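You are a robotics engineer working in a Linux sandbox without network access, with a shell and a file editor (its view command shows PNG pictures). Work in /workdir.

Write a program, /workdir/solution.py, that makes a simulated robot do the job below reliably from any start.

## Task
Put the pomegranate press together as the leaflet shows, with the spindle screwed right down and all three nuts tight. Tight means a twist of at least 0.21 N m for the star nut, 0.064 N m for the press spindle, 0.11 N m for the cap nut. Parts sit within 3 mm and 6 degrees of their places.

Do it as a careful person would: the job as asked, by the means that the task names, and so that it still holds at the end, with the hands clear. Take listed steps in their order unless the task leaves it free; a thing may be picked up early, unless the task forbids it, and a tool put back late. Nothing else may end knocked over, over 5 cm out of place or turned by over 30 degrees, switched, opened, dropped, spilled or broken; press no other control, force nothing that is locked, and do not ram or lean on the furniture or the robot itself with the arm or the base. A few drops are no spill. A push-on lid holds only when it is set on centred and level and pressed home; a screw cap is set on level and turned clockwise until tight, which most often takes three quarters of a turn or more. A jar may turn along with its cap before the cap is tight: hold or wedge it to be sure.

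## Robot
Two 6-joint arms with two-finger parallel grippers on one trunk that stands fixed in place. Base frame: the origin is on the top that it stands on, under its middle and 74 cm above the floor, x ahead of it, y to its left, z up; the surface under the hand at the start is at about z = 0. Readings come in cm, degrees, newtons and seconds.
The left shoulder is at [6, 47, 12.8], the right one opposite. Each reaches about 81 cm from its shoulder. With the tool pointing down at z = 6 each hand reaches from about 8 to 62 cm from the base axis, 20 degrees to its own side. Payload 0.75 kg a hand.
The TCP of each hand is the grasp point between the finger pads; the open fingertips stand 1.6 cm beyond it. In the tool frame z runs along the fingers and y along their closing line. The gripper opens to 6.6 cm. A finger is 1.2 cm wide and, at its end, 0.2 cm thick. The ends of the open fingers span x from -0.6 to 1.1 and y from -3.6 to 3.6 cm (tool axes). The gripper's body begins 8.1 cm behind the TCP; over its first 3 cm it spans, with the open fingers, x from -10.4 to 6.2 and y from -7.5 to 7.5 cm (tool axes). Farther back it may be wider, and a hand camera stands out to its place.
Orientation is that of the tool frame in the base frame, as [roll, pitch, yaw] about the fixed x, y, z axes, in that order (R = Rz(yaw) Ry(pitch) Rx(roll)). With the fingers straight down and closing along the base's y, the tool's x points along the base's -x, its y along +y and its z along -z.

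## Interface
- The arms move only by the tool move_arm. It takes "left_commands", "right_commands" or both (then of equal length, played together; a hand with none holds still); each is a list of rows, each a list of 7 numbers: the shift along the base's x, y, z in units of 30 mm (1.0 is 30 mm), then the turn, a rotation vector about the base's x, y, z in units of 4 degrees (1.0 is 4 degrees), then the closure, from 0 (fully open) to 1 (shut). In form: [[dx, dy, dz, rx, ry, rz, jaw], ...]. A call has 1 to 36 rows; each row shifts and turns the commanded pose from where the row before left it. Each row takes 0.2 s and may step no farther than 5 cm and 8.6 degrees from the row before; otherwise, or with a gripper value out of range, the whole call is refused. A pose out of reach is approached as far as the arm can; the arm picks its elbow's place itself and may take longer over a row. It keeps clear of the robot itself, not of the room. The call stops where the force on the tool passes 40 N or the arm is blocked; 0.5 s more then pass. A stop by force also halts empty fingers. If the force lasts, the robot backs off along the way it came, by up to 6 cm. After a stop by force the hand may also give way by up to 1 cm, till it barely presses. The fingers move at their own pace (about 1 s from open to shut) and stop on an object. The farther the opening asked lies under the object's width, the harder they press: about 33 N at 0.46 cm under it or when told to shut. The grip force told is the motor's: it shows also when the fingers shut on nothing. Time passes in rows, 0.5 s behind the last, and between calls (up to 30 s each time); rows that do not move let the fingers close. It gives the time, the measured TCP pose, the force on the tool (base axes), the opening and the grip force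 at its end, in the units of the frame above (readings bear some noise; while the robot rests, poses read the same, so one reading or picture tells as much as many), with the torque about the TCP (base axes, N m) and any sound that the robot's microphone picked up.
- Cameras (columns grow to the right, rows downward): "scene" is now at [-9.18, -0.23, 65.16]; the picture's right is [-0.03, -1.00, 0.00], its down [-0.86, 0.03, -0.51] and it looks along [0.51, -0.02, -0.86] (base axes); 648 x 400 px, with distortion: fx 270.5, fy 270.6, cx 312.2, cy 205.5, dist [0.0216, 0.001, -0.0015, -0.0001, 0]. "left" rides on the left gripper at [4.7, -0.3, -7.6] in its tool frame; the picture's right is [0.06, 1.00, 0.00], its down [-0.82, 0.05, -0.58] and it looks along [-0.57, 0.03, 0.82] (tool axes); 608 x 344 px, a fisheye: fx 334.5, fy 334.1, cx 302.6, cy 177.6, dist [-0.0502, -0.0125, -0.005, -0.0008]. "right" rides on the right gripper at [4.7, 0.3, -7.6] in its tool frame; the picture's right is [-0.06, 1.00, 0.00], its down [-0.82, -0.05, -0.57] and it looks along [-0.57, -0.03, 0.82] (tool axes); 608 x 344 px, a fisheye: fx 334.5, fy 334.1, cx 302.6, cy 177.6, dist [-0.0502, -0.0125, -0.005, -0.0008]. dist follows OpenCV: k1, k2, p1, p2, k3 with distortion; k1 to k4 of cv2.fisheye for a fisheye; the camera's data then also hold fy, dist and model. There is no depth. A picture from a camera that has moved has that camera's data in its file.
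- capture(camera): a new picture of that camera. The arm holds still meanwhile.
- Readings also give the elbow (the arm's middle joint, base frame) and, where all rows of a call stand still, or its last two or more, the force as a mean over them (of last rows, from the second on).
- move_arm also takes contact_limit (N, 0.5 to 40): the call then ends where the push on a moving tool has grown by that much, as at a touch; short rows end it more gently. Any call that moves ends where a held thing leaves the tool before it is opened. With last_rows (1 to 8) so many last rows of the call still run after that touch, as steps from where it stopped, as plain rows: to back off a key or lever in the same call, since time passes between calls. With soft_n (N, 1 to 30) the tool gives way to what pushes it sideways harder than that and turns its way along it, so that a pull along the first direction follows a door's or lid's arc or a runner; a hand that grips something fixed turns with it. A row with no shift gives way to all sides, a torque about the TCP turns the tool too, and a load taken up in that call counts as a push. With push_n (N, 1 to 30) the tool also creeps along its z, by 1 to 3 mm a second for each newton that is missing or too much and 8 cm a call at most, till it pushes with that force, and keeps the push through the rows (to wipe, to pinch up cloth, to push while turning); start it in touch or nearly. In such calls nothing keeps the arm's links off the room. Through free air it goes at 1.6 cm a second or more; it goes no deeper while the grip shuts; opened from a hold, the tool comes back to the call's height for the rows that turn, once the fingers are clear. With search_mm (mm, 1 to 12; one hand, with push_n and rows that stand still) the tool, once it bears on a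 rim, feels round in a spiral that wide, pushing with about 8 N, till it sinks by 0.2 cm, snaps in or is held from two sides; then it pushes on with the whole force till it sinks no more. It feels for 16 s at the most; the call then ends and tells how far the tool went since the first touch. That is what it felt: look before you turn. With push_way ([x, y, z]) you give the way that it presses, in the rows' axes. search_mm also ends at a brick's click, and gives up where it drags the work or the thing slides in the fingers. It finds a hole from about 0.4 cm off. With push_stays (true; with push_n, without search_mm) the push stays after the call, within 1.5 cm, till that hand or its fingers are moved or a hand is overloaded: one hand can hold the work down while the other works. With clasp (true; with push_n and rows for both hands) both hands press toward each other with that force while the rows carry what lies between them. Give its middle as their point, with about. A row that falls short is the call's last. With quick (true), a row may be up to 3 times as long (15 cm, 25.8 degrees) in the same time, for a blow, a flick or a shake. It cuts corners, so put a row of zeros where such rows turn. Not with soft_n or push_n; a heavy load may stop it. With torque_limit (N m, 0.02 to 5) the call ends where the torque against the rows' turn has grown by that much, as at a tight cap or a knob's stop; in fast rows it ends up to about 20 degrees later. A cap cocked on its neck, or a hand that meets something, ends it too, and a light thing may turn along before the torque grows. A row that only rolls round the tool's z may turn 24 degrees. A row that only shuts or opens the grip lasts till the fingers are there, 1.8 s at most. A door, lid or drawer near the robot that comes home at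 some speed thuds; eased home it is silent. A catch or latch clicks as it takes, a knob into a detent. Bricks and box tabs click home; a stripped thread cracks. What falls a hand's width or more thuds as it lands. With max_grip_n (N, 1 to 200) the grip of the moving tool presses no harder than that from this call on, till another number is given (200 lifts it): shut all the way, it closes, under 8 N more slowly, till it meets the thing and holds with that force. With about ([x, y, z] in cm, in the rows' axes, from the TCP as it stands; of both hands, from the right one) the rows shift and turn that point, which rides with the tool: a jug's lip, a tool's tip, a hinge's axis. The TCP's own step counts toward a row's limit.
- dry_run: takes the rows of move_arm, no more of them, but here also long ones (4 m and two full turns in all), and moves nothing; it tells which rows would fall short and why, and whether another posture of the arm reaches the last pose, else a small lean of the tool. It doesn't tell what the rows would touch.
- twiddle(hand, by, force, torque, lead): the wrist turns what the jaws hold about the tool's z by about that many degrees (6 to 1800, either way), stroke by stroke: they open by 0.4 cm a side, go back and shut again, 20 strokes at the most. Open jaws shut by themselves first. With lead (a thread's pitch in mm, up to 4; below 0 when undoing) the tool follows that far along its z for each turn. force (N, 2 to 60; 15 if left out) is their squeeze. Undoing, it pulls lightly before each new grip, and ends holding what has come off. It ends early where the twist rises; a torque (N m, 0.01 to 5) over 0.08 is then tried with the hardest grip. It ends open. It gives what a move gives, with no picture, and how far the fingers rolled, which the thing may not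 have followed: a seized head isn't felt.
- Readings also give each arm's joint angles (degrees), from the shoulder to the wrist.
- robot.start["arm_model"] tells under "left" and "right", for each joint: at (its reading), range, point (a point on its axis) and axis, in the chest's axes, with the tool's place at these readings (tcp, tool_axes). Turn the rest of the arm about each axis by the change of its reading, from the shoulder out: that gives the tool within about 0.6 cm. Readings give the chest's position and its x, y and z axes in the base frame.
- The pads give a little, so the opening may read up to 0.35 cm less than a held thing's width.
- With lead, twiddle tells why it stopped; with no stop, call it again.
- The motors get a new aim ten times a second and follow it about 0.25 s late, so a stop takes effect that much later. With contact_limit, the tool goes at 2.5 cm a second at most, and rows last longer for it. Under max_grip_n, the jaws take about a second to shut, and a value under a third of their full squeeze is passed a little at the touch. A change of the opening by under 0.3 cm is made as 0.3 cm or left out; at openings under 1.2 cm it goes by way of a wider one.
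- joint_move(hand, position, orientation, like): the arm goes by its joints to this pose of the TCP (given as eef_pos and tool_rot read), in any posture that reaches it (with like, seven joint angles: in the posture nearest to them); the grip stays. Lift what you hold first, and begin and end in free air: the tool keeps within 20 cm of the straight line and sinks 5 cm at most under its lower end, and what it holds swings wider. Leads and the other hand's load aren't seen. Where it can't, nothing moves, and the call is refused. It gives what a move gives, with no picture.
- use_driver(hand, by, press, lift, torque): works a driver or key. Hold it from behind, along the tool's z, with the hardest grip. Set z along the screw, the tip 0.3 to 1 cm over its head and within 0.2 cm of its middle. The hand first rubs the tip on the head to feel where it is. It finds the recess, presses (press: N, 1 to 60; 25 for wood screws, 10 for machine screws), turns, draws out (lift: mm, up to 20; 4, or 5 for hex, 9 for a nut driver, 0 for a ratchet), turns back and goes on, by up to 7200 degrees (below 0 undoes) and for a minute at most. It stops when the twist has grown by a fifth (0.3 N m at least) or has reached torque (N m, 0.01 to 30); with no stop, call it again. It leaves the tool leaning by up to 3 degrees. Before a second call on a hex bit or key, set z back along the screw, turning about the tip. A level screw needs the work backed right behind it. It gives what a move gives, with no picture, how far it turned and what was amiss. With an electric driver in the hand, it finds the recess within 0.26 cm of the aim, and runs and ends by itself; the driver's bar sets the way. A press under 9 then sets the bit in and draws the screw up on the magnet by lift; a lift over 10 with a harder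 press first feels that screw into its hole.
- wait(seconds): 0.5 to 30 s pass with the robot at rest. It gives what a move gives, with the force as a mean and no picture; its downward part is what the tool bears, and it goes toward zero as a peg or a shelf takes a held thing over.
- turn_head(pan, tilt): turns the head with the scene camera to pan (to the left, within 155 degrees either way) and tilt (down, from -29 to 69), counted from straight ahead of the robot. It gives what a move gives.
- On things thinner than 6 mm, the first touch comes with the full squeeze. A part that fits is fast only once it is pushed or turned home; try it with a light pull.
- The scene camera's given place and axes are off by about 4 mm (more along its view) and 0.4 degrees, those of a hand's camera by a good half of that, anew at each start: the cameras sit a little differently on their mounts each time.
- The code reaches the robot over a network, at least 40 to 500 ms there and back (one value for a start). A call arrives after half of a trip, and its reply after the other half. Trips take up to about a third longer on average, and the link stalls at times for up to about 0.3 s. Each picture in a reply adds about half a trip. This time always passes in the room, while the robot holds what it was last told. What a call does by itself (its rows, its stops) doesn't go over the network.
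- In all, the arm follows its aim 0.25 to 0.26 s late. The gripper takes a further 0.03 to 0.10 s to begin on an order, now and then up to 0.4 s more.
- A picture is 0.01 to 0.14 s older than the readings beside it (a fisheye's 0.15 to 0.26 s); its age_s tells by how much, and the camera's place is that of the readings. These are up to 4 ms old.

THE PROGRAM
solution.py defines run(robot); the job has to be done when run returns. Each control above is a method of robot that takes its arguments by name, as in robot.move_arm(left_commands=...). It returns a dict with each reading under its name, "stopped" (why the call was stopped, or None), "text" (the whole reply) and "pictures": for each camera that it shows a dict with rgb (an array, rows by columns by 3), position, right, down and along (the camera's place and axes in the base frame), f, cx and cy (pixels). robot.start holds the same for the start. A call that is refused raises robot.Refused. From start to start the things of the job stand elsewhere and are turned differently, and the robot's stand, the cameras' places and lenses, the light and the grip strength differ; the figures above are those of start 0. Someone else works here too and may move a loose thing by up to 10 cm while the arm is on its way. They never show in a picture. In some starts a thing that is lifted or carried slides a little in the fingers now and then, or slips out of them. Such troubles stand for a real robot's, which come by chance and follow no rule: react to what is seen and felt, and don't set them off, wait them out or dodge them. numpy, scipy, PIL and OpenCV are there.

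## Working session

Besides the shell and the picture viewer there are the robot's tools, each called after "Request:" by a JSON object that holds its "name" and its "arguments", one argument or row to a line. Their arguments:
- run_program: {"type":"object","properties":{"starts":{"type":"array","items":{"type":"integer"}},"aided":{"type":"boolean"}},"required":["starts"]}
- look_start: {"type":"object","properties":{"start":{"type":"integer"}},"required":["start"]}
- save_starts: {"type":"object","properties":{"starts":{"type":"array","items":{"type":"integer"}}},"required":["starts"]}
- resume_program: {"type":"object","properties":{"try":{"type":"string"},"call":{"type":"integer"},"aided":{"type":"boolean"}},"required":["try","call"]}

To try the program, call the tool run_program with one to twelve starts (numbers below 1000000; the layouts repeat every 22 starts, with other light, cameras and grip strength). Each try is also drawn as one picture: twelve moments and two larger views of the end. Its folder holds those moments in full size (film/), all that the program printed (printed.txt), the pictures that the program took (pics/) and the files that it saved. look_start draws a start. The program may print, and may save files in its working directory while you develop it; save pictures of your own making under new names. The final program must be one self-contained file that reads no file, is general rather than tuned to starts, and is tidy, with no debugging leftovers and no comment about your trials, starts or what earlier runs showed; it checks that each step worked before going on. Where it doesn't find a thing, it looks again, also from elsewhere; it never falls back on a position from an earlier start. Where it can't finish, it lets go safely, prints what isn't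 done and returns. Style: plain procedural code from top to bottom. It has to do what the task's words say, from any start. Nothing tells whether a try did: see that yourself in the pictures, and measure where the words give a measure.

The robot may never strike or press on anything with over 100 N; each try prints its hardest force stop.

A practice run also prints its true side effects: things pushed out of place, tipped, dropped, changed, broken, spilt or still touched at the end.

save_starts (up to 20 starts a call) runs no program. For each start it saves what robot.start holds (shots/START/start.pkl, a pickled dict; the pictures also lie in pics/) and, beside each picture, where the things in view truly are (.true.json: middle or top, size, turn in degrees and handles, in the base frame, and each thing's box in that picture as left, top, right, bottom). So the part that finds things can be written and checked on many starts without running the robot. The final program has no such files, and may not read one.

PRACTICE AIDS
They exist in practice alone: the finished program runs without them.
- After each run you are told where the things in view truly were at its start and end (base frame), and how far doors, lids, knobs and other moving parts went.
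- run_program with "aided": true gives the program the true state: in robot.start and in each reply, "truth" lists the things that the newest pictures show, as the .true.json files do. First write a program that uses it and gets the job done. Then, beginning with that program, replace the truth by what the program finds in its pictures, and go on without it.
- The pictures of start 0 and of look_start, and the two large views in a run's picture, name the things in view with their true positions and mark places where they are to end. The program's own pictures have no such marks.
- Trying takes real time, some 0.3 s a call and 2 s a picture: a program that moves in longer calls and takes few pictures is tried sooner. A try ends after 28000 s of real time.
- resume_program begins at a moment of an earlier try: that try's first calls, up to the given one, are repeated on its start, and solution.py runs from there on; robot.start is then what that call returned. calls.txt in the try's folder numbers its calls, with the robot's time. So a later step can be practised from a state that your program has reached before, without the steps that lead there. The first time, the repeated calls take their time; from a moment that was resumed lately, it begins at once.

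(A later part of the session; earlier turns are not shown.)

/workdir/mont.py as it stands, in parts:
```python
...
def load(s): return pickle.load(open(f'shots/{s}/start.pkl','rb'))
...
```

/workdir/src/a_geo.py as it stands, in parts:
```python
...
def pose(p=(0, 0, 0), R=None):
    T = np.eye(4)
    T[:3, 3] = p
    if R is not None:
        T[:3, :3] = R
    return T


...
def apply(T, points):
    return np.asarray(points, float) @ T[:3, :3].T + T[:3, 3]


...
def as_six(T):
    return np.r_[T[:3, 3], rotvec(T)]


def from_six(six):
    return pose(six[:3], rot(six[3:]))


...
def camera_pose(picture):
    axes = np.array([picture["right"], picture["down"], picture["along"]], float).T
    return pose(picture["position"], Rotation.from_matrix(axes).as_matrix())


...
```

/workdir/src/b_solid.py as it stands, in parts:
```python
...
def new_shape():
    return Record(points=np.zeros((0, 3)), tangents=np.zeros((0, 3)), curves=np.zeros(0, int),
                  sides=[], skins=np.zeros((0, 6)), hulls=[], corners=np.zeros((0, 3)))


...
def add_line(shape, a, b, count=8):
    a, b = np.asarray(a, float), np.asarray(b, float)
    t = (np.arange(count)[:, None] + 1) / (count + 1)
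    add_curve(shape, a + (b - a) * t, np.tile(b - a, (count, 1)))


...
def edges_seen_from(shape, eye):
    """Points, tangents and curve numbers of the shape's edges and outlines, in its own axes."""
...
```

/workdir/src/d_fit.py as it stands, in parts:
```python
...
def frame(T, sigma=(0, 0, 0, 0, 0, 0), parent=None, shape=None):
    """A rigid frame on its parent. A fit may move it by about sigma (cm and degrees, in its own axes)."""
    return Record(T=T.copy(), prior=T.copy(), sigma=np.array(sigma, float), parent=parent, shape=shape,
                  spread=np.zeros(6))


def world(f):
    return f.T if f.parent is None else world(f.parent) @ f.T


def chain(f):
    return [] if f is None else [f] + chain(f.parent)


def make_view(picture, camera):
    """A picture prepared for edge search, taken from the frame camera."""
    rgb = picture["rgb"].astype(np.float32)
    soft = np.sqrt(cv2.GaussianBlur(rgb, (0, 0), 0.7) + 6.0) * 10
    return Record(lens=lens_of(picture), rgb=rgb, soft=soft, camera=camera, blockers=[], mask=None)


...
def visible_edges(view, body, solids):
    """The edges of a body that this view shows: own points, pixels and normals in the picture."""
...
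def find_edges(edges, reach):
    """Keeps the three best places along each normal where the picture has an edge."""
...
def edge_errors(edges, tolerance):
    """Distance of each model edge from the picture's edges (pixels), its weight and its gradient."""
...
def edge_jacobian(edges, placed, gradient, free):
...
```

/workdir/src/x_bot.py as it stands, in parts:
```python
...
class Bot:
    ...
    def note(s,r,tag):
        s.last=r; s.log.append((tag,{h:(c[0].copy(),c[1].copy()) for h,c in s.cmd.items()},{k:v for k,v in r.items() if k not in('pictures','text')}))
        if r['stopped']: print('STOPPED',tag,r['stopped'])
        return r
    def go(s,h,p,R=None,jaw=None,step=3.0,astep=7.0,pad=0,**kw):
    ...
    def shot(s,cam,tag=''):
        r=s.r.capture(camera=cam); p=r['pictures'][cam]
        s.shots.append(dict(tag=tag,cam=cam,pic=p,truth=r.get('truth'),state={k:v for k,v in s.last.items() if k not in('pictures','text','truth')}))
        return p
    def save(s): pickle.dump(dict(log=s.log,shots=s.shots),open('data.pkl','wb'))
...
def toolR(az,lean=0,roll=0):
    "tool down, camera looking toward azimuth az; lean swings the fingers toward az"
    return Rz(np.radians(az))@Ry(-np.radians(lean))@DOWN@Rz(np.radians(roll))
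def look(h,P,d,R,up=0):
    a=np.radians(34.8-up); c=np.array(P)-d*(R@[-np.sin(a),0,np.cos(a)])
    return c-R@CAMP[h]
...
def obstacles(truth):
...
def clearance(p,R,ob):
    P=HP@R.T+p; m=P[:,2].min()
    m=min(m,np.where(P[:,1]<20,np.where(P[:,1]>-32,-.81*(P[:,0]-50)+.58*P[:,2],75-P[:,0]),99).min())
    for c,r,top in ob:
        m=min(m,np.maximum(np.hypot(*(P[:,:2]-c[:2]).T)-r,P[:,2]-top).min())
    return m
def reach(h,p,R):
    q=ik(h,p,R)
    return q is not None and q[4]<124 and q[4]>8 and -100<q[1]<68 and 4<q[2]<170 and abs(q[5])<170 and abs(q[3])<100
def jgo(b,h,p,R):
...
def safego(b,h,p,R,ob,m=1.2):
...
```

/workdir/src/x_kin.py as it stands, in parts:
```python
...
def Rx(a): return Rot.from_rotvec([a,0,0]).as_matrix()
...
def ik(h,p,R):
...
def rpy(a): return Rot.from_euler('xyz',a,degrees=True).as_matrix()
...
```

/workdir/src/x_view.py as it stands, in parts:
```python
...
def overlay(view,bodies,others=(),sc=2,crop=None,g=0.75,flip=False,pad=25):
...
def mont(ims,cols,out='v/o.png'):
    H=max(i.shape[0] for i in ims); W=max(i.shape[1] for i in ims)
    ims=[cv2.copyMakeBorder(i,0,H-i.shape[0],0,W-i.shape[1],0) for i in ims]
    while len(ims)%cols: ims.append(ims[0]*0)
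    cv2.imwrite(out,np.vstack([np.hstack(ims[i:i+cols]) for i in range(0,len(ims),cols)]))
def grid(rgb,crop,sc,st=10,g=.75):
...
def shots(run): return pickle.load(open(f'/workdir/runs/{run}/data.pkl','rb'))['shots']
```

View /workdir/v/o.png

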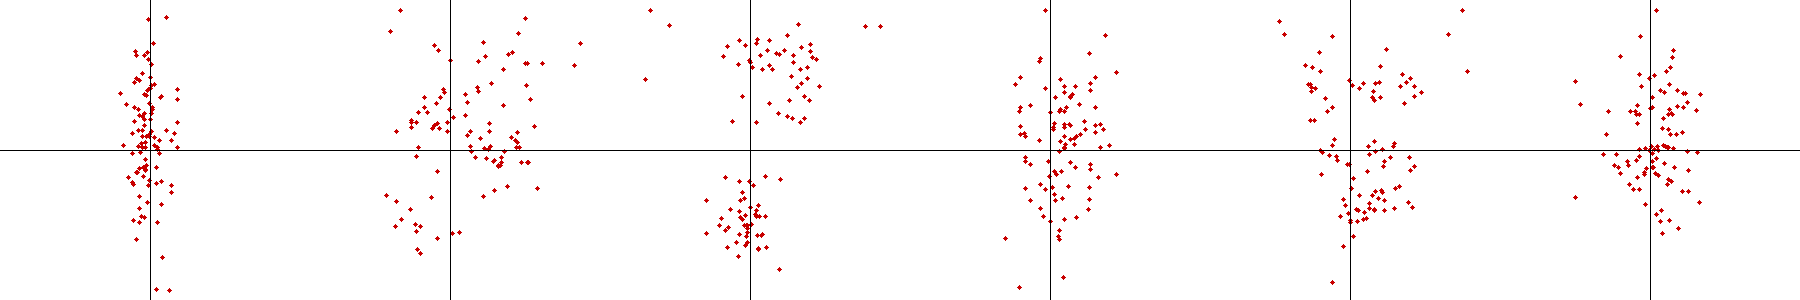

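```bash
cd /workdir; cat > solution.py <<'E'
import sys; sys.path.insert(0,'/workdir/src')
from x_bot import *
def run(robot):
    b=Bot(robot); T=robot.start['truth']
    ob=obstacles(T)+[(np.array([0,0,0]),7,70),(np.array([6,-47,0]),13,20),(np.array([6,47,0]),13,20),(np.array([38,45,0]),10,9)]
    base=[o for o in T if o['name']=='press base'][0]; c=np.array(base['centre']); c[2]=0
    jgo(b,'right',np.array([30,-35,28.]),toolR(0))
    safego(b,'left',np.array([22,12,12.]),toolR(-90),ob)
    for j in np.linspace(0,1,12):
        b.go('left',b.cmd['left'][0],jaw=j,pad=2); b.shot('left','gap')
    b.go('left',b.cmd['left'][0],jaw=0,pad=4)
    safego(b,'left',np.array([22,25,28.]),toolR(-90),ob)
    safego(b,'right',np.array([18,-5,14.]),toolR(90),ob)
    for j in np.linspace(0,1,12):
        b.go('right',b.cmd['right'][0],jaw=j,pad=2); b.shot('right','gap')
    b.go('right',b.cmd['right'][0],jaw=0,pad=4)
    R=toolR(10); p=look('right',c+[3,0,4],25,R,up=3)
    safego(b,'right',p,R,ob); b.shot('right','s')
    for k in range(3): b.note(robot.wait(seconds=3),'wait'); b.shot('right','w')
    for ax in range(6):
        for sg in [1]*5+[-1]*10+[1]*5:
            p,R=b.cmd['right']; d=np.zeros(6); d[ax]=sg
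            b.go('right',p+d[:3]*.15,Rot.from_rotvec(d[3:]*.5,degrees=True).as_matrix()@R); b.shot('right',f'ax{ax}')
    rng=np.random.default_rng(0)
    for h,n in (('right',36),('left',14)):
        k=0
        for it in range(3000):
            R=toolR(rng.uniform(-120,200) if h=='right' else rng.uniform(-130,-20),rng.uniform(-10,30) if h=='right' else rng.uniform(0,60))@Rx(np.radians(rng.uniform(-12,12)))
            p=look(h,c+[3,0,5],rng.uniform(22,34),R,up=3)
            if reach(h,p,R) and clearance(p,R,ob)>3 and safego(b,h,p,R,ob,2.5):
                b.shot(h,'post'); k+=1
                if k>=n: break
        safego(b,h,np.array([30,35 if h=='left' else -40,28.]),toolR(0),ob)
    b.save()
E
```

```text
(no output)
```

Request:
{"name": "run_program", "arguments": {
  "starts": [3],
  "aided": true
}}

```text
start 3: the program ran to its end; ended at 512 s after 432 calls; force stops 0; side effects: none; picture: runs/007_start3/film.png
truly, at the start (base frame, cm): press base middle [32.1, -15.0, 9.5], turned -90.0 degrees; juice cup middle [47.1, -20.8, 2.0], turned -147.0 degrees; seed catcher middle [24.6, -37.8, 1.0], turned -90.0 degrees; juice pan middle [33.6, 6.2, 0.8], turned 86.0 degrees; drain disc middle [17.7, 4.6, 0.6], turned -17.0 degrees; press basket middle [16.6, -13.3, 2.8], turned -27.0 degrees; press plunger middle [40.4, 25.7, 2.9], turned 99.0 degrees; spacer tube middle [46.5, -29.5, 5.3], turned -90.0 degrees; spacer tube middle [46.5, -34.5, 5.3], turned -90.0 degrees; crossbar middle [18.2, -29.8, 0.9], turned -91.0 degrees; hand grip middle [23.2, -48.6, 0.6], turned -63.0 degrees; star nut middle [33.3, -31.9, 0.9], turned 43.0 degrees; star nut middle [32.7, -39.3, 0.9], turned 1.0 degrees; press spindle middle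 [63.5, -28.9, 1.3], turned 54.0 degrees; cap nut middle [40.2, -45.7, 0.9], turned -130.0 degrees; tasting pick middle [45.3, 48.4, 4.3], turned -90.0 degrees
truly, at the end (base frame, cm): press base middle [32.1, -15.0, 9.5], turned -90.0 degrees; juice cup middle [47.1, -20.8, 2.0], turned -147.0 degrees; seed catcher middle [24.6, -37.8, 1.0], turned -90.0 degrees; juice pan middle [33.6, 6.2, 0.8], turned 86.0 degrees; drain disc middle [17.7, 4.6, 0.6], turned -17.0 degrees; press basket middle [16.6, -13.3, 2.8], turned -27.0 degrees; press plunger middle [40.4, 25.7, 2.9], turned 99.0 degrees; spacer tube middle [46.5, -29.5, 5.3], turned -90.0 degrees; spacer tube middle [46.5, -34.5, 5.3], turned -90.0 degrees; crossbar middle [18.2, -29.8, 0.9], turned -91.0 degrees; washer middle [46.4, -45.3, 1.7], turned -90.0 degrees; washer middle [46.4, -49.9, 1.7], turned -90.0 degrees; hand grip middle [23.2, -48.6, 0.6], turned -63.0 degrees; star nut middle [33.3, -31.9, 0.9], turned 43.0 degrees; star nut middle [32.7, -39.3, 0.9], turned 1.0 degrees; press spindle middle [63.5, -28.9, 1.3], turned 54.0 degrees
```

```bash
cd /workdir; python3 - <<'E'
import sys; sys.path.insert(0,'src')
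from x_bot import *
np.set_printoptions(precision=2,suppress=True,linewidth=200)
d=pickle.load(open('runs/007_start3/data.pkl','rb'))
L=d['log']; i0=[i for i,l in enumerate(L) if l[0]=='wait'][0]-1
c0=L[i0][1]['right']; h='right'
for i in range(i0,i0+84):
    tag,c,r=L[i]; p=np.array(r[h+'_eef_pos']); R=rpy(r[h+'_tool_rot'])
    f=lambda p,R: np.r_[p-c0[0],np.degrees(Rot.from_matrix(R@c0[1].T).as_rotvec())]
    if i<i0+64 or 1: print(f(*c[h])[max(0,(i-i0-4)//20)].round(2),f(p,R),(np.delete(r[h+'_joint angles'],2)-ik(h,*c[h])).round(1),r[h+'_force'])
print([(s['state'][s['cam']+'_finger_gap']) for s in d['shots'][:24]])
E
```

```text
0.0 [ 0.    0.33 -0.68 -0.79  0.47  0.3 ] [ 0.3  1.3 -0.4  0.  -0.1 -0.1] [4.3, 6.5, 1.6]
0.0 [-0.04  0.2  -0.69 -0.91  0.55  0.1 ] [ 0.2  1.2 -0.2  0.  -0.   0. ] [3.1, 4.8, 0.3]
0.0 [-0.06  0.12 -0.69 -0.91  0.55  0.1 ] [ 0.2  1.1 -0.1 -0.1  0.1  0. ] [2.3, 4.2, -0.1]
0.0 [-0.07  0.07 -0.66 -0.91  0.55  0.1 ] [ 0.2  1.   0.  -0.1  0.1  0. ] [1.9, 2.6, -1.0]
0.15 [-0.01  0.04 -0.65 -0.91  0.55  0.  ] [ 0.2  0.9  0.2 -0.1  0.   0.2] [0.2, 1.9, -1.4]
0.3 [ 0.07 -0.01 -0.61 -0.89  0.45 -0.1 ] [ 0.3  0.6  0.4 -0.1 -0.   0.4] [1.7, 2.4, -0.4]
0.45 [ 0.2  -0.11 -0.59 -0.89  0.45 -0.1 ] [ 0.3  0.4  0.6 -0.1 -0.   0.4] [0.0, 0.1, -2.4]
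0.6 [ 0.32 -0.17 -0.55 -0.89  0.45 -0.1 ] [ 0.2  0.3  0.7 -0.1  0.   0.3] [-2.8, -2.4, -2.9]
0.75 [ 0.48 -0.24 -0.5  -0.78  0.37 -0.1 ] [ 0.2  0.1  0.8 -0.1 -0.   0.3] [-1.7, -1.9, -1.9]
0.6 [ 0.51 -0.22 -0.45 -0.68  0.39 -0.1 ] [ 0.   0.3  0.5 -0.1  0.   0.1] [-1.4, -2.8, -2.7]
0.45 [ 0.46 -0.16 -0.44 -0.66  0.29 -0.1 ] [-0.1  0.4  0.3 -0.1  0.1 -0.1] [1.0, 0.8, 0.0]
0.3 [ 0.32 -0.09 -0.41 -0.66  0.29 -0.1 ] [-0.1  0.6  0.1 -0.1  0.1  0. ] [3.3, 2.7, 1.5]
0.15 [ 0.2  -0.02 -0.45 -0.66  0.29 -0.1 ] [-0.1  0.7 -0.1 -0.1  0.1  0. ] [2.0, 2.4, -0.1]
0.0 [ 0.09  0.03 -0.41 -0.68  0.39 -0.1 ] [-0.1  0.8 -0.2 -0.1  0.2  0. ] [3.4, 4.8, 0.8]
-0.15 [-0.06 -0.04 -0.59 -1.01  0.53 -0.09] [-0.1  1.  -0.1 -0.1  0.2 -0.1] [4.4, 5.9, 1.4]
-0.3 [-0.23 -0.   -0.61 -1.01  0.53 -0.09] [-0.1  1.  -0.2 -0.1  0.3  0. ] [3.7, 6.3, 1.5]
-0.45 [-0.37  0.04 -0.64 -1.11  0.52 -0.09] [-0.   1.2 -0.2 -0.1  0.3 -0. ] [4.4, 5.2, 1.4]
-0.6 [-0.5   0.05 -0.72 -1.12  0.62 -0.09] [-0.   1.2 -0.3 -0.1  0.2  0.1] [4.3, 6.5, 1.9]
-0.75 [-0.68 -0.01 -0.67 -1.12  0.62 -0.09] [-0.   1.2 -0.1 -0.1  0.3 -0. ] [5.1, 6.5, 1.3]
-0.6 [-0.69 -0.03 -0.67 -1.12  0.62 -0.09] [ 0.2  0.9  0.1 -0.1  0.2  0.2] [1.4, 3.4, -1.4]
-0.45 [-0.58 -0.08 -0.64 -1.12  0.62 -0.09] [ 0.2  0.8  0.3 -0.1  0.2  0.3] [2.2, 3.6, 0.3]
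-0.3 [-0.5  -0.14 -0.65 -1.11  0.52 -0.09] [ 0.2  0.6  0.5 -0.1  0.2  0.2] [1.0, 2.0, -0.5]
-0.15 [-0.36 -0.22 -0.62 -1.01  0.53 -0.09] [ 0.1  0.4  0.7 -0.1  0.1  0.2] [0.0, -0.7, -2.3]
0.0 [-0.29 -0.23 -0.58 -0.99  0.44 -0.1 ] [ 0.2  0.2  0.8 -0.1  0.1  0.3] [-1.9, -2.0, -1.8]
0.15 [-0.25 -0.17 -0.51 -0.87  0.35 -0.1 ] [ 0.1 -0.   0.9 -0.1  0.   0.2] [-1.7, -4.0, -3.2]
0.3 [-0.21 -0.06 -0.33 -0.64  0.19 -0.1 ] [-0.  -0.2  0.9 -0.1 -0.   0.1] [-2.3, -4.5, -3.1]
0.45 [-0.16  0.04 -0.21 -0.43  0.13  0.  ] [-0.1 -0.5  1.  -0.1 -0.1 -0.1] [-3.3, -4.6, -3.7]
0.6 [-0.19  0.24 -0.01 -0.2  -0.03 -0.  ] [ 0.  -0.7  0.9 -0.1 -0.1  0. ] [-3.2, -5.5, -2.6]
0.75 [-0.15  0.32  0.   -0.18 -0.13 -0.  ] [-0.1 -0.7  1.  -0.1 -0.1 -0.1] [-3.6, -6.2, -3.0]
0.6 [-0.18  0.42  0.04 -0.08 -0.12 -0.  ] [ 0.1 -0.4  0.5 -0.1  0.   0.2] [-2.8, -2.8, -1.3]
0.45 [-0.16  0.42  0.05 -0.08 -0.12 -0.1 ] [ 0.2 -0.2  0.2 -0.1  0.1  0.3] [0.1, 0.2, -0.2]
0.3 [-0.12  0.37  0.01 -0.08 -0.12 -0.1 ] [ 0.3  0.1 -0.1 -0.1  0.2  0.4] [1.5, 3.0, 2.0]
0.15 [-0.09  0.26 -0.07 -0.3  -0.05 -0.1 ] [ 0.3  0.3 -0.2 -0.1  0.2  0.3] [1.9, 3.5, 1.8]
0.0 [-0.14  0.06 -0.29 -0.64  0.19 -0.1 ] [ 0.2  0.5 -0.1 -0.1  0.3  0.3] [2.3, 5.0, 2.2]
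-0.15 [-0.12 -0.07 -0.39 -0.78  0.37 -0.1 ] [ 0.3  0.7 -0.2 -0.1  0.3  0.4] [3.6, 4.9, 2.3]
-0.3 [-0.12 -0.19 -0.5  -0.89  0.45 -0.1 ] [ 0.3  0.9 -0.2 -0.1  0.3  0.4] [3.4, 5.6, 2.4]
-0.45 [-0.1  -0.3  -0.61 -1.11  0.52 -0.09] [ 0.3  1.1 -0.2 -0.1  0.3  0.4] [4.0, 6.2, 2.0]
-0.6 [-0.09 -0.45 -0.68 -1.12  0.62 -0.09] [ 0.4  1.2 -0.2 -0.1  0.3  0.4] [5.2, 6.9, 2.1]
-0.75 [-0.1  -0.63 -0.69 -1.12  0.62 -0.09] [ 0.3  1.1 -0.1 -0.1  0.2  0.4] [4.3, 6.2, 1.2]
-0.6 [-0.1  -0.66 -0.69 -1.12  0.62 -0.09] [ 0.2  0.9  0.3 -0.1  0.2  0.3] [2.5, 4.3, 0.1]
-0.45 [-0.1  -0.66 -0.66 -1.12  0.62 -0.09] [ 0.   0.6  0.6 -0.1  0.1  0.1] [1.3, -1.0, -1.7]
-0.3 [-0.08 -0.66 -0.6  -1.01  0.53 -0.09] [-0.1  0.4  0.7 -0.1  0.1  0. ] [-1.1, -0.8, -2.7]
-0.15 [-0.18 -0.52 -0.55 -0.89  0.45 -0.1 ] [-0.   0.1  0.9 -0.1  0.  -0. ] [-2.4, -2.2, -3.8]
0.0 [-0.22 -0.31 -0.32 -0.64  0.19 -0.1 ] [ 0.  -0.1  0.8 -0.1 -0.   0. ] [-2.0, -4.6, -3.7]
0.15 [-0.2  -0.26 -0.2  -0.64  0.19  0.  ] [ 0.  -0.   0.7 -0.1 -0.   0.1] [-2.8, -3.2, -3.3]
0.3 [-0.23 -0.29 -0.15 -0.76  0.27  0.  ] [ 0.   0.   0.9 -0.1  0.   0.1] [-2.1, -3.9, -4.2]
0.45 [-0.2  -0.28  0.02 -0.76  0.27  0.  ] [ 0.1  0.   0.8 -0.1  0.   0.1] [-2.9, -4.4, -2.6]
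0.6 [-0.2  -0.26  0.12 -0.76  0.27  0.  ] [ 0.1  0.1  0.9 -0.1 -0.1  0.1] [-2.5, -3.9, -2.7]
0.75 [-0.23 -0.28  0.21 -0.89  0.45  0.  ] [ 0.1  0.1  0.9 -0.1 -0.   0.1] [-1.9, -2.0, -4.2]
0.6 [-0.21 -0.26  0.26 -0.87  0.35  0.  ] [ 0.1  0.1  0.6 -0.1  0.4  0.1] [-2.2, -2.5, -2.4]
0.45 [-0.18 -0.22  0.3  -0.66  0.29  0.  ] [ 0.1  0.   0.3 -0.1  0.4  0.1] [0.5, 2.1, -0.4]
0.3 [-0.12 -0.1   0.29 -0.31  0.05  0.  ] [ 0.1 -0.1  0.1 -0.1  0.4  0.1] [0.6, 1.5, 0.8]
0.15 [-0.08 -0.05  0.27 -0.2  -0.03 -0.  ] [ 0.1 -0.1 -0.2 -0.1  0.4  0.1] [1.7, 1.3, 1.9]
0.0 [-0.04 -0.06  0.19 -0.08 -0.12 -0.  ] [ 0.1 -0.2 -0.2 -0.1  0.4  0.1] [2.5, 3.0, 2.3]
-0.15 [-0.06 -0.04  0.06 -0.08 -0.12 -0.  ] [ 0.1 -0.1 -0.2 -0.1  0.4  0.1] [2.5, 2.8, 2.9]
-0.3 [-0.05 -0.07 -0.08 -0.08 -0.12 -0.  ] [ 0.1 -0.2 -0.1 -0.1  0.4  0.1] [1.3, 2.2, 2.7]
-0.45 [-0.09 -0.06 -0.18 -0.08 -0.12 -0.  ] [ 0.1 -0.2 -0.2 -0.1  0.5  0.1] [2.5, 3.0, 3.4]
-0.6 [-0.08 -0.08 -0.3  -0.06 -0.21 -0.  ] [ 0.1 -0.3 -0.2 -0.1  0.5  0.1] [1.4, 2.9, 2.5]
-0.75 [-0.06 -0.09 -0.47  0.03 -0.2  -0.  ] [ 0.1 -0.3 -0.1 -0.1  0.4  0.1] [2.4, 2.5, 3.4]
-0.6 [-0.07 -0.1  -0.51  0.03 -0.2  -0.  ] [ 0.1 -0.3  0.2 -0.1  0.1  0.1] [0.8, 0.4, 0.7]
-0.45 [-0.13 -0.16 -0.5  -0.2  -0.03 -0.  ] [ 0.1 -0.2  0.4 -0.1  0.   0.1] [-1.8, -0.6, -1.9]
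-0.3 [-0.17 -0.21 -0.48 -0.31  0.05  0.  ] [ 0.1 -0.2  0.6 -0.1 -0.1  0.1] [-0.8, -2.1, -1.5]
-0.15 [-0.21 -0.25 -0.48 -0.53  0.11  0.  ] [ 0.1 -0.1  0.8 -0.1 -0.   0.1] [-1.6, -3.4, -4.3]
0.0 [-0.23 -0.29 -0.44 -0.66  0.29  0.  ] [ 0.1 -0.1  0.9 -0.1 -0.1  0.1] [-3.0, -3.3, -2.9]
0.5 [-0.18 -0.2  -0.38 -0.27  0.36  0.  ] [ 0.1  0.2  0.5 -0.1  0.2  0.1] [0.1, 1.4, 0.7]
1.0 [-0.16 -0.1  -0.36  0.23  0.45 -0.1 ] [ 0.1  0.4  0.2 -0.1  0.4  0.2] [0.7, 2.1, 0.7]
1.5 [-0.07  0.06 -0.38  0.69  0.12 -0.1 ] [ 0.3  0.7 -0.1 -0.4  0.2  0.5] [3.4, 5.6, 2.3]
2.0 [-0.1   0.07 -0.59  0.95  0.37 -0.1 ] [ 0.3  0.9 -0.  -0.3  0.2  0.4] [4.1, 5.8, 1.8]
2.5 [ 0.04  0.07 -0.66  1.52  0.57 -0.1 ] [ 0.1  1.1 -0.1 -0.1  0.1  0.2] [4.4, 6.7, 2.9]
2.0 [-0.03 -0.02 -0.67  1.41  0.65 -0.11] [-0.1  0.8  0.3  0.2 -0.1 -0. ] [1.8, 2.4, -0.8]
1.5 [-0.04 -0.06 -0.65  1.05  0.39 -0.1 ] [ 0.   0.5  0.6  0.  -0.5  0.1] [2.0, 0.0, -2.0]
1.0 [-0.17 -0.27 -0.62  0.39  0.68 -0.1 ] [-0.2  0.2  1.   0.2 -0.2 -0.1] [-0.9, -2.5, -3.2]
0.5 [-0.26 -0.32 -0.46 -0.25  0.26 -0.1 ] [ 0.1 -0.   1.  -0.1 -0.1  0.2] [-2.2, -2.6, -3.2]
0.0 [-0.21 -0.3  -0.28 -0.33  0.15 -0.1 ] [ 0.  -0.3  0.9  0.  -0.2  0. ] [-2.1, -4.3, -2.8]
-0.5 [-0.26 -0.35 -0.17 -0.64  0.19 -0.1 ] [-0.  -0.6  1.   0.1 -0.2  0. ] [-2.4, -5.6, -3.0]
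-1.0 [-0.21 -0.34  0.05 -0.92  0.04  0.  ] [-0.1 -0.8  1.   0.1 -0.2 -0.1] [-3.3, -5.4, -2.3]
-1.5 [-0.23 -0.29  0.05 -1.08 -0.19 -0.  ] [-0.  -1.   1.2  0.1 -0.7 -0. ] [-3.1, -4.6, -1.1]
-2.0 [-0.18 -0.33  0.06 -1.92 -0.03  0.  ] [-0.1 -0.8  0.9  0.  -0.2 -0.1] [-3.7, -6.0, -3.7]
-2.5 [-0.18 -0.29  0.   -2.09 -0.27  0.  ] [-0.  -0.9  1.2  0.1 -0.6 -0.1] [-2.1, -5.0, -2.6]
-2.0 [-0.17 -0.26  0.03 -2.09 -0.27  0.1 ] [ 0.1 -0.7  0.7 -0.2 -0.1  0.1] [-1.6, -4.4, -2.1]
-1.5 [-0.19 -0.22  0.06 -1.99 -0.25  0.1 ] [ 0.3 -0.4  0.3 -0.4  0.3  0.3] [-1.2, -2.1, 0.4]
-1.0 [-0.16 -0.07  0.04 -1.48 -0.26 -0.  ] [ 0.4 -0.1 -0.  -0.4  0.3  0.3] [1.5, 2.1, 1.1]
-0.5 [-0.05  0.01 -0.01 -0.97 -0.27 -0.  ] [ 0.4  0.1 -0.3 -0.5  0.3  0.3] [2.1, 3.6, 2.2]
0.0 [-0.09 -0.   -0.3  -0.71 -0.02  0.  ] [ 0.3  0.4  0.  -0.4  0.2  0.3] [2.6, 3.7, 2.3]
[6.59, 6.01, 5.38, 4.8, 4.21, 3.59, 3.0, 2.42, 1.79, 1.21, 0.59, 0.0, 6.59, 6.01, 5.38, 4.8, 4.21, 3.59, 3.0, 2.42, 1.79, 1.21, 0.59, 0.0]
```

```bash
cd /workdir; python3 - <<'E'
import sys; sys.path.insert(0,'src')
from x_view import *
S=shots('007_start3')
mont([grid(S[i]['pic']['rgb'],(0,0,608,344),1,20,.45) for i in (12,15,17,19,20,22)],3)
from x_kin import rpy
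for i in (0,12):
    s=S[i]; h=s['cam']; T=pose(s['state'][h+'_eef_pos'],rpy(s['state'][h+'_tool_rot'])); print((inv(T)@camera_pose(s['pic'])).round(4).tolist())
E
```

```text
[[0.0609, -0.8164, -0.5743, 4.6934], [0.9981, 0.0493, 0.0358, -0.2867], [-0.001, -0.5754, 0.8179, -7.5396], [0.0, 0.0, 0.0, 1.0]]
[[-0.0587, -0.8169, -0.5738, 4.724], [0.9983, -0.0479, -0.0339, 0.3486], [0.0002, -0.5748, 0.8183, -7.5176], [0.0, 0.0, 0.0, 1.0]]
```

View /workdir/v/o.png

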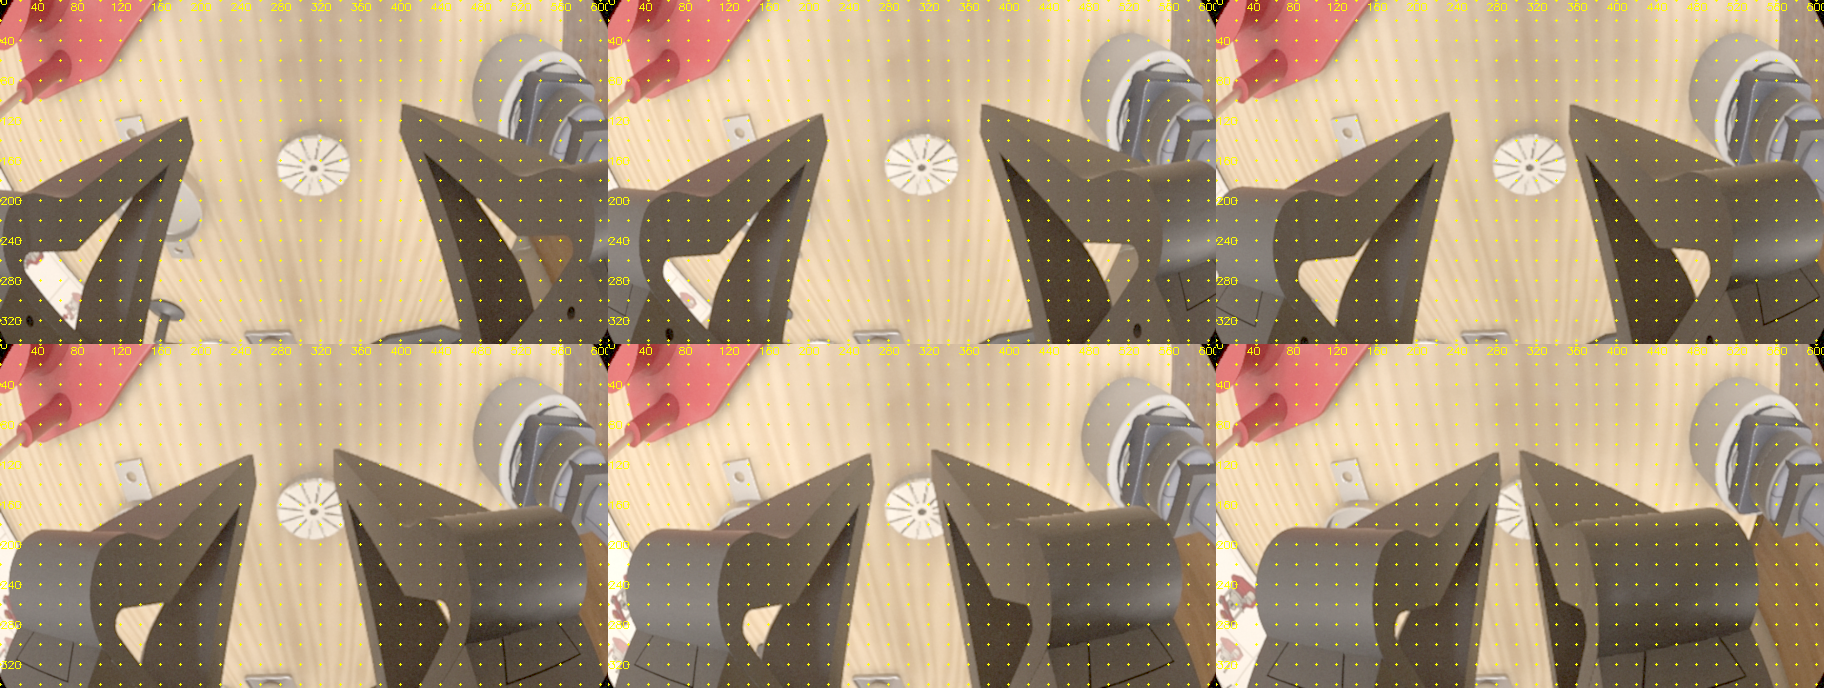

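```bash
cd /workdir; cat > src/x_cal.py <<'E'
from x_view import *
from x_kin import rpy
def calib(sights,P,S,reaches=(8,4,2.5,2,2,1.5),P0=None):
    "bodies with .make(P) get their dimensions fitted; S: name->sigma"
    free=[]
    for view,bodies,_ in sights:
        for f in chain(view.camera)+[g for b in bodies for g in chain(b)]:
            if f.sigma.any() and not any(f is g for g in free): free.append(f)
    names=list(S); P0=P0 or dict(P)
    sigma=np.r_[np.maximum(np.concatenate([f.sigma for f in free]+[[]]),1e-5),[S[n] for n in names]]
    allb={id(b):b for _,bs,o in sights for b in bs+o}.values()
    def rebuild():
        c={}
        for b in allb:
            if hasattr(b,'make'):
                if b.make not in c: c[b.make]=b.make(P)
                b.shape=c[b.make]
    rebuild()
    for reach in reaches:
        found=[visible_edges(v,b,bs+o) for v,bs,o in sights for b in bs]; found=[e for e in found if len(e.index)]
        alt={}
        for e in found:
            find_edges(e,reach); e.eye=apply(inv(world(e.body)),world(e.view.camera)[:3,3]); e.D=np.zeros((len(e.index),3,len(names)))
            if hasattr(e.body,'make'):
                if e.body.make not in alt: alt[e.body.make]=[e.body.make({**P,n:P[n]+.01}) for n in names]
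                for k,sh in enumerate(alt[e.body.make]): e.D[:,:,k]=(edges_seen_from(sh,e.eye)[0][e.index]-e.points)/.01
        for tol in reach*np.array([.7,.5,.4,.4]):
            H=np.diag(sigma**-2.); pull=H@np.r_[np.concatenate([as_six(inv(f.prior)@f.T) for f in free]+[[]]),[P[n]-P0[n] for n in names]]
            ws=[];es=[]
            for e in found:
                placed,err,w,g=edge_errors(e,tol); e.err=err; e.w=w
                J=np.c_[edge_jacobian(e,placed,g,free),np.einsum('ni,nik->nk',g@world(e.body)[:3,:3],e.D)]
                nz=np.flatnonzero(np.abs(J).sum(0)); J=J[:,nz]
                W=J.T*w/tol**2; H[np.ix_(nz,nz)]+=W@J; pull[nz]+=W@err; ws.append(w); es.append(err)
            st=np.linalg.solve(H,-pull)
            for f,s in zip(free,st[:6*len(free)].reshape(-1,6)): f.T=f.T@from_six(s)
            d=st[6*len(free):]
            for n,x in zip(names,d): P[n]+=x
            for e in found: e.points=e.points+e.D@d
        rebuild()
    ws=np.concatenate(ws); es=np.concatenate(es); sd=np.sqrt(np.diag(np.linalg.inv(H)))
    for f,s in zip(free,sd[:6*len(free)].reshape(-1,6)): f.spread=s
    print('n',len(ws),'meanw %.2f rms %.2f'%(ws.mean(),np.sqrt((ws*es**2).sum()/ws.sum())))
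    if names: print(', '.join(f'{n}={P[n]:.3f}({s:.2f})' for n,s in zip(names,sd[6*len(free):])))
    return found
def read_pose(s): h=s['cam']; return pose(s['state'][h+'_eef_pos'],rpy(s['state'][h+'_tool_rot']))
E
cat > t_fing.py <<'E'
import sys; sys.path.insert(0,'src')
from x_cal import *
from functools import partial
def finger(P,s):
    sh=new_shape()
    A=(P['ax'],s*P['ay'],P['az']); B=(P['bx'],s*P['by'],P['bz'])
    add_line(sh,A,B,6)
    add_line(sh,B,(P['ix'],s*P['iy'],-5.0),24)
    add_line(sh,(P['ox0'],s*P['oy0'],1.5),(P['ox'],s*P['oy'],-2.5),20)
    add_line(sh,(P['kx'],s*1.6,P['kz']),(P['kx'],s*2.5,P['kz']),5)
    return sh
P=dict(ax=.6,ay=0,az=1.6,bx=-.6,by=0,bz=1.6,ix=-1.9,iy=0.0,ox0=.65,oy0=.2,ox=1.6,oy=1.6,kx=2.4,kz=-3.8)
mk={s:partial(finger,s=s) for s in(-1,1)}
sights=[]
def add(p,T,gap,cam=None):
    M=inv(T)@camera_pose(p)
    cam=cam or frame(M,(.2,.2,.2,.2,.2,.2))
    bs=[]
    for s in(-1,1): b=frame(pose((0,s*gap/2,0))); b.make=mk[s]; b.shape=b.make(P); bs.append(b)
    sights.append((make_view(p,cam),bs,[])); return cam
S=shots('007_start3'); cams={}
for s in S[:24]:
    g=s['state'][s['cam']+'_finger_gap']
    if g>1: cams[s['cam']]=add(s['pic'],read_pose(s),g,cams.get(s['cam']))
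for k in range(20):
    d=pickle.load(open(f'shots/{k}/start.pkl','rb'))
    for h in('left','right'):
        c=add(d['pictures'][h],pose(d[h+'_eef_pos'],rpy(d[h+'_tool_rot'])),d[h+'_finger_gap'])
        if k<4: print(h,as_six(c.T))
mont([overlay(*sights[i][:2],sc=1) for i in (0,5,9,10,15,25)],3,'v/o1.png')
calib(sights,P,{k:1. for k in P},(30,20,12,8,4,2.5,2,2))
D=np.array([as_six(inv(v.camera.prior)@v.camera.T) for v,_,_ in sights[20:]]); print(D[:8],D.std(0),D[::2].mean(0),D[1::2].mean(0))
mont([overlay(*sights[i][:2],sc=1,g=.5) for i in (0,5,9,10,15,25)],3)
E
python3 t_fing.py
```

```text
left [  4.73  -0.29  -7.58 -28.08 -26.48  83.71]
right [  4.66   0.39  -7.47 -26.85 -28.5   90.33]
left [  4.68  -0.29  -7.57 -28.08 -26.5   83.55]
right [  4.79   0.27  -7.51 -26.88 -28.51  90.21]
left [  4.76  -0.28  -7.57 -28.   -26.39  83.67]
right [  4.57   0.31  -7.5  -26.84 -28.55  90.21]
left [  4.66  -0.27  -7.56 -28.13 -26.5   83.59]
right [  4.77   0.26  -7.52 -26.85 -28.53  90.19]
n 6241 meanw 0.68 rms 0.18
ax=0.559(1.00), ay=-0.011(0.01), az=1.636(0.06), bx=-0.103(0.03), by=-0.005(0.00), bz=1.663(0.03), ix=-2.523(0.04), iy=0.664(0.01), ox0=0.883(0.03), oy0=0.300(0.03), ox=1.689(0.03), oy=2.011(0.03), kx=2.539(0.05), kz=-4.294(0.07)
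[[ 0.12 -0.16  0.06  0.07  0.11 -0.15]
 [-0.08 -0.2   0.28  0.08 -0.13 -0.09]
 [-0.06 -0.05  0.03 -0.1   0.17 -0.01]
 [ 0.13  0.21 -0.24  0.04 -0.02 -0.11]
 [ 0.12 -0.    0.69 -0.2   0.1   0.07]
 [-0.04 -0.12 -0.32  0.03 -0.01 -0.12]
 [-0.06 -0.03 -0.09  0.04  0.14  0.2 ]
 [ 0.28 -0.    0.08  0.02  0.01 -0.04]] [0.16 0.14 0.29 0.08 0.15 0.12] [-0.02  0.01  0.11 -0.02  0.18  0.03] [ 0.04 -0.01 -0.11 -0.   -0.06 -0.03]
```

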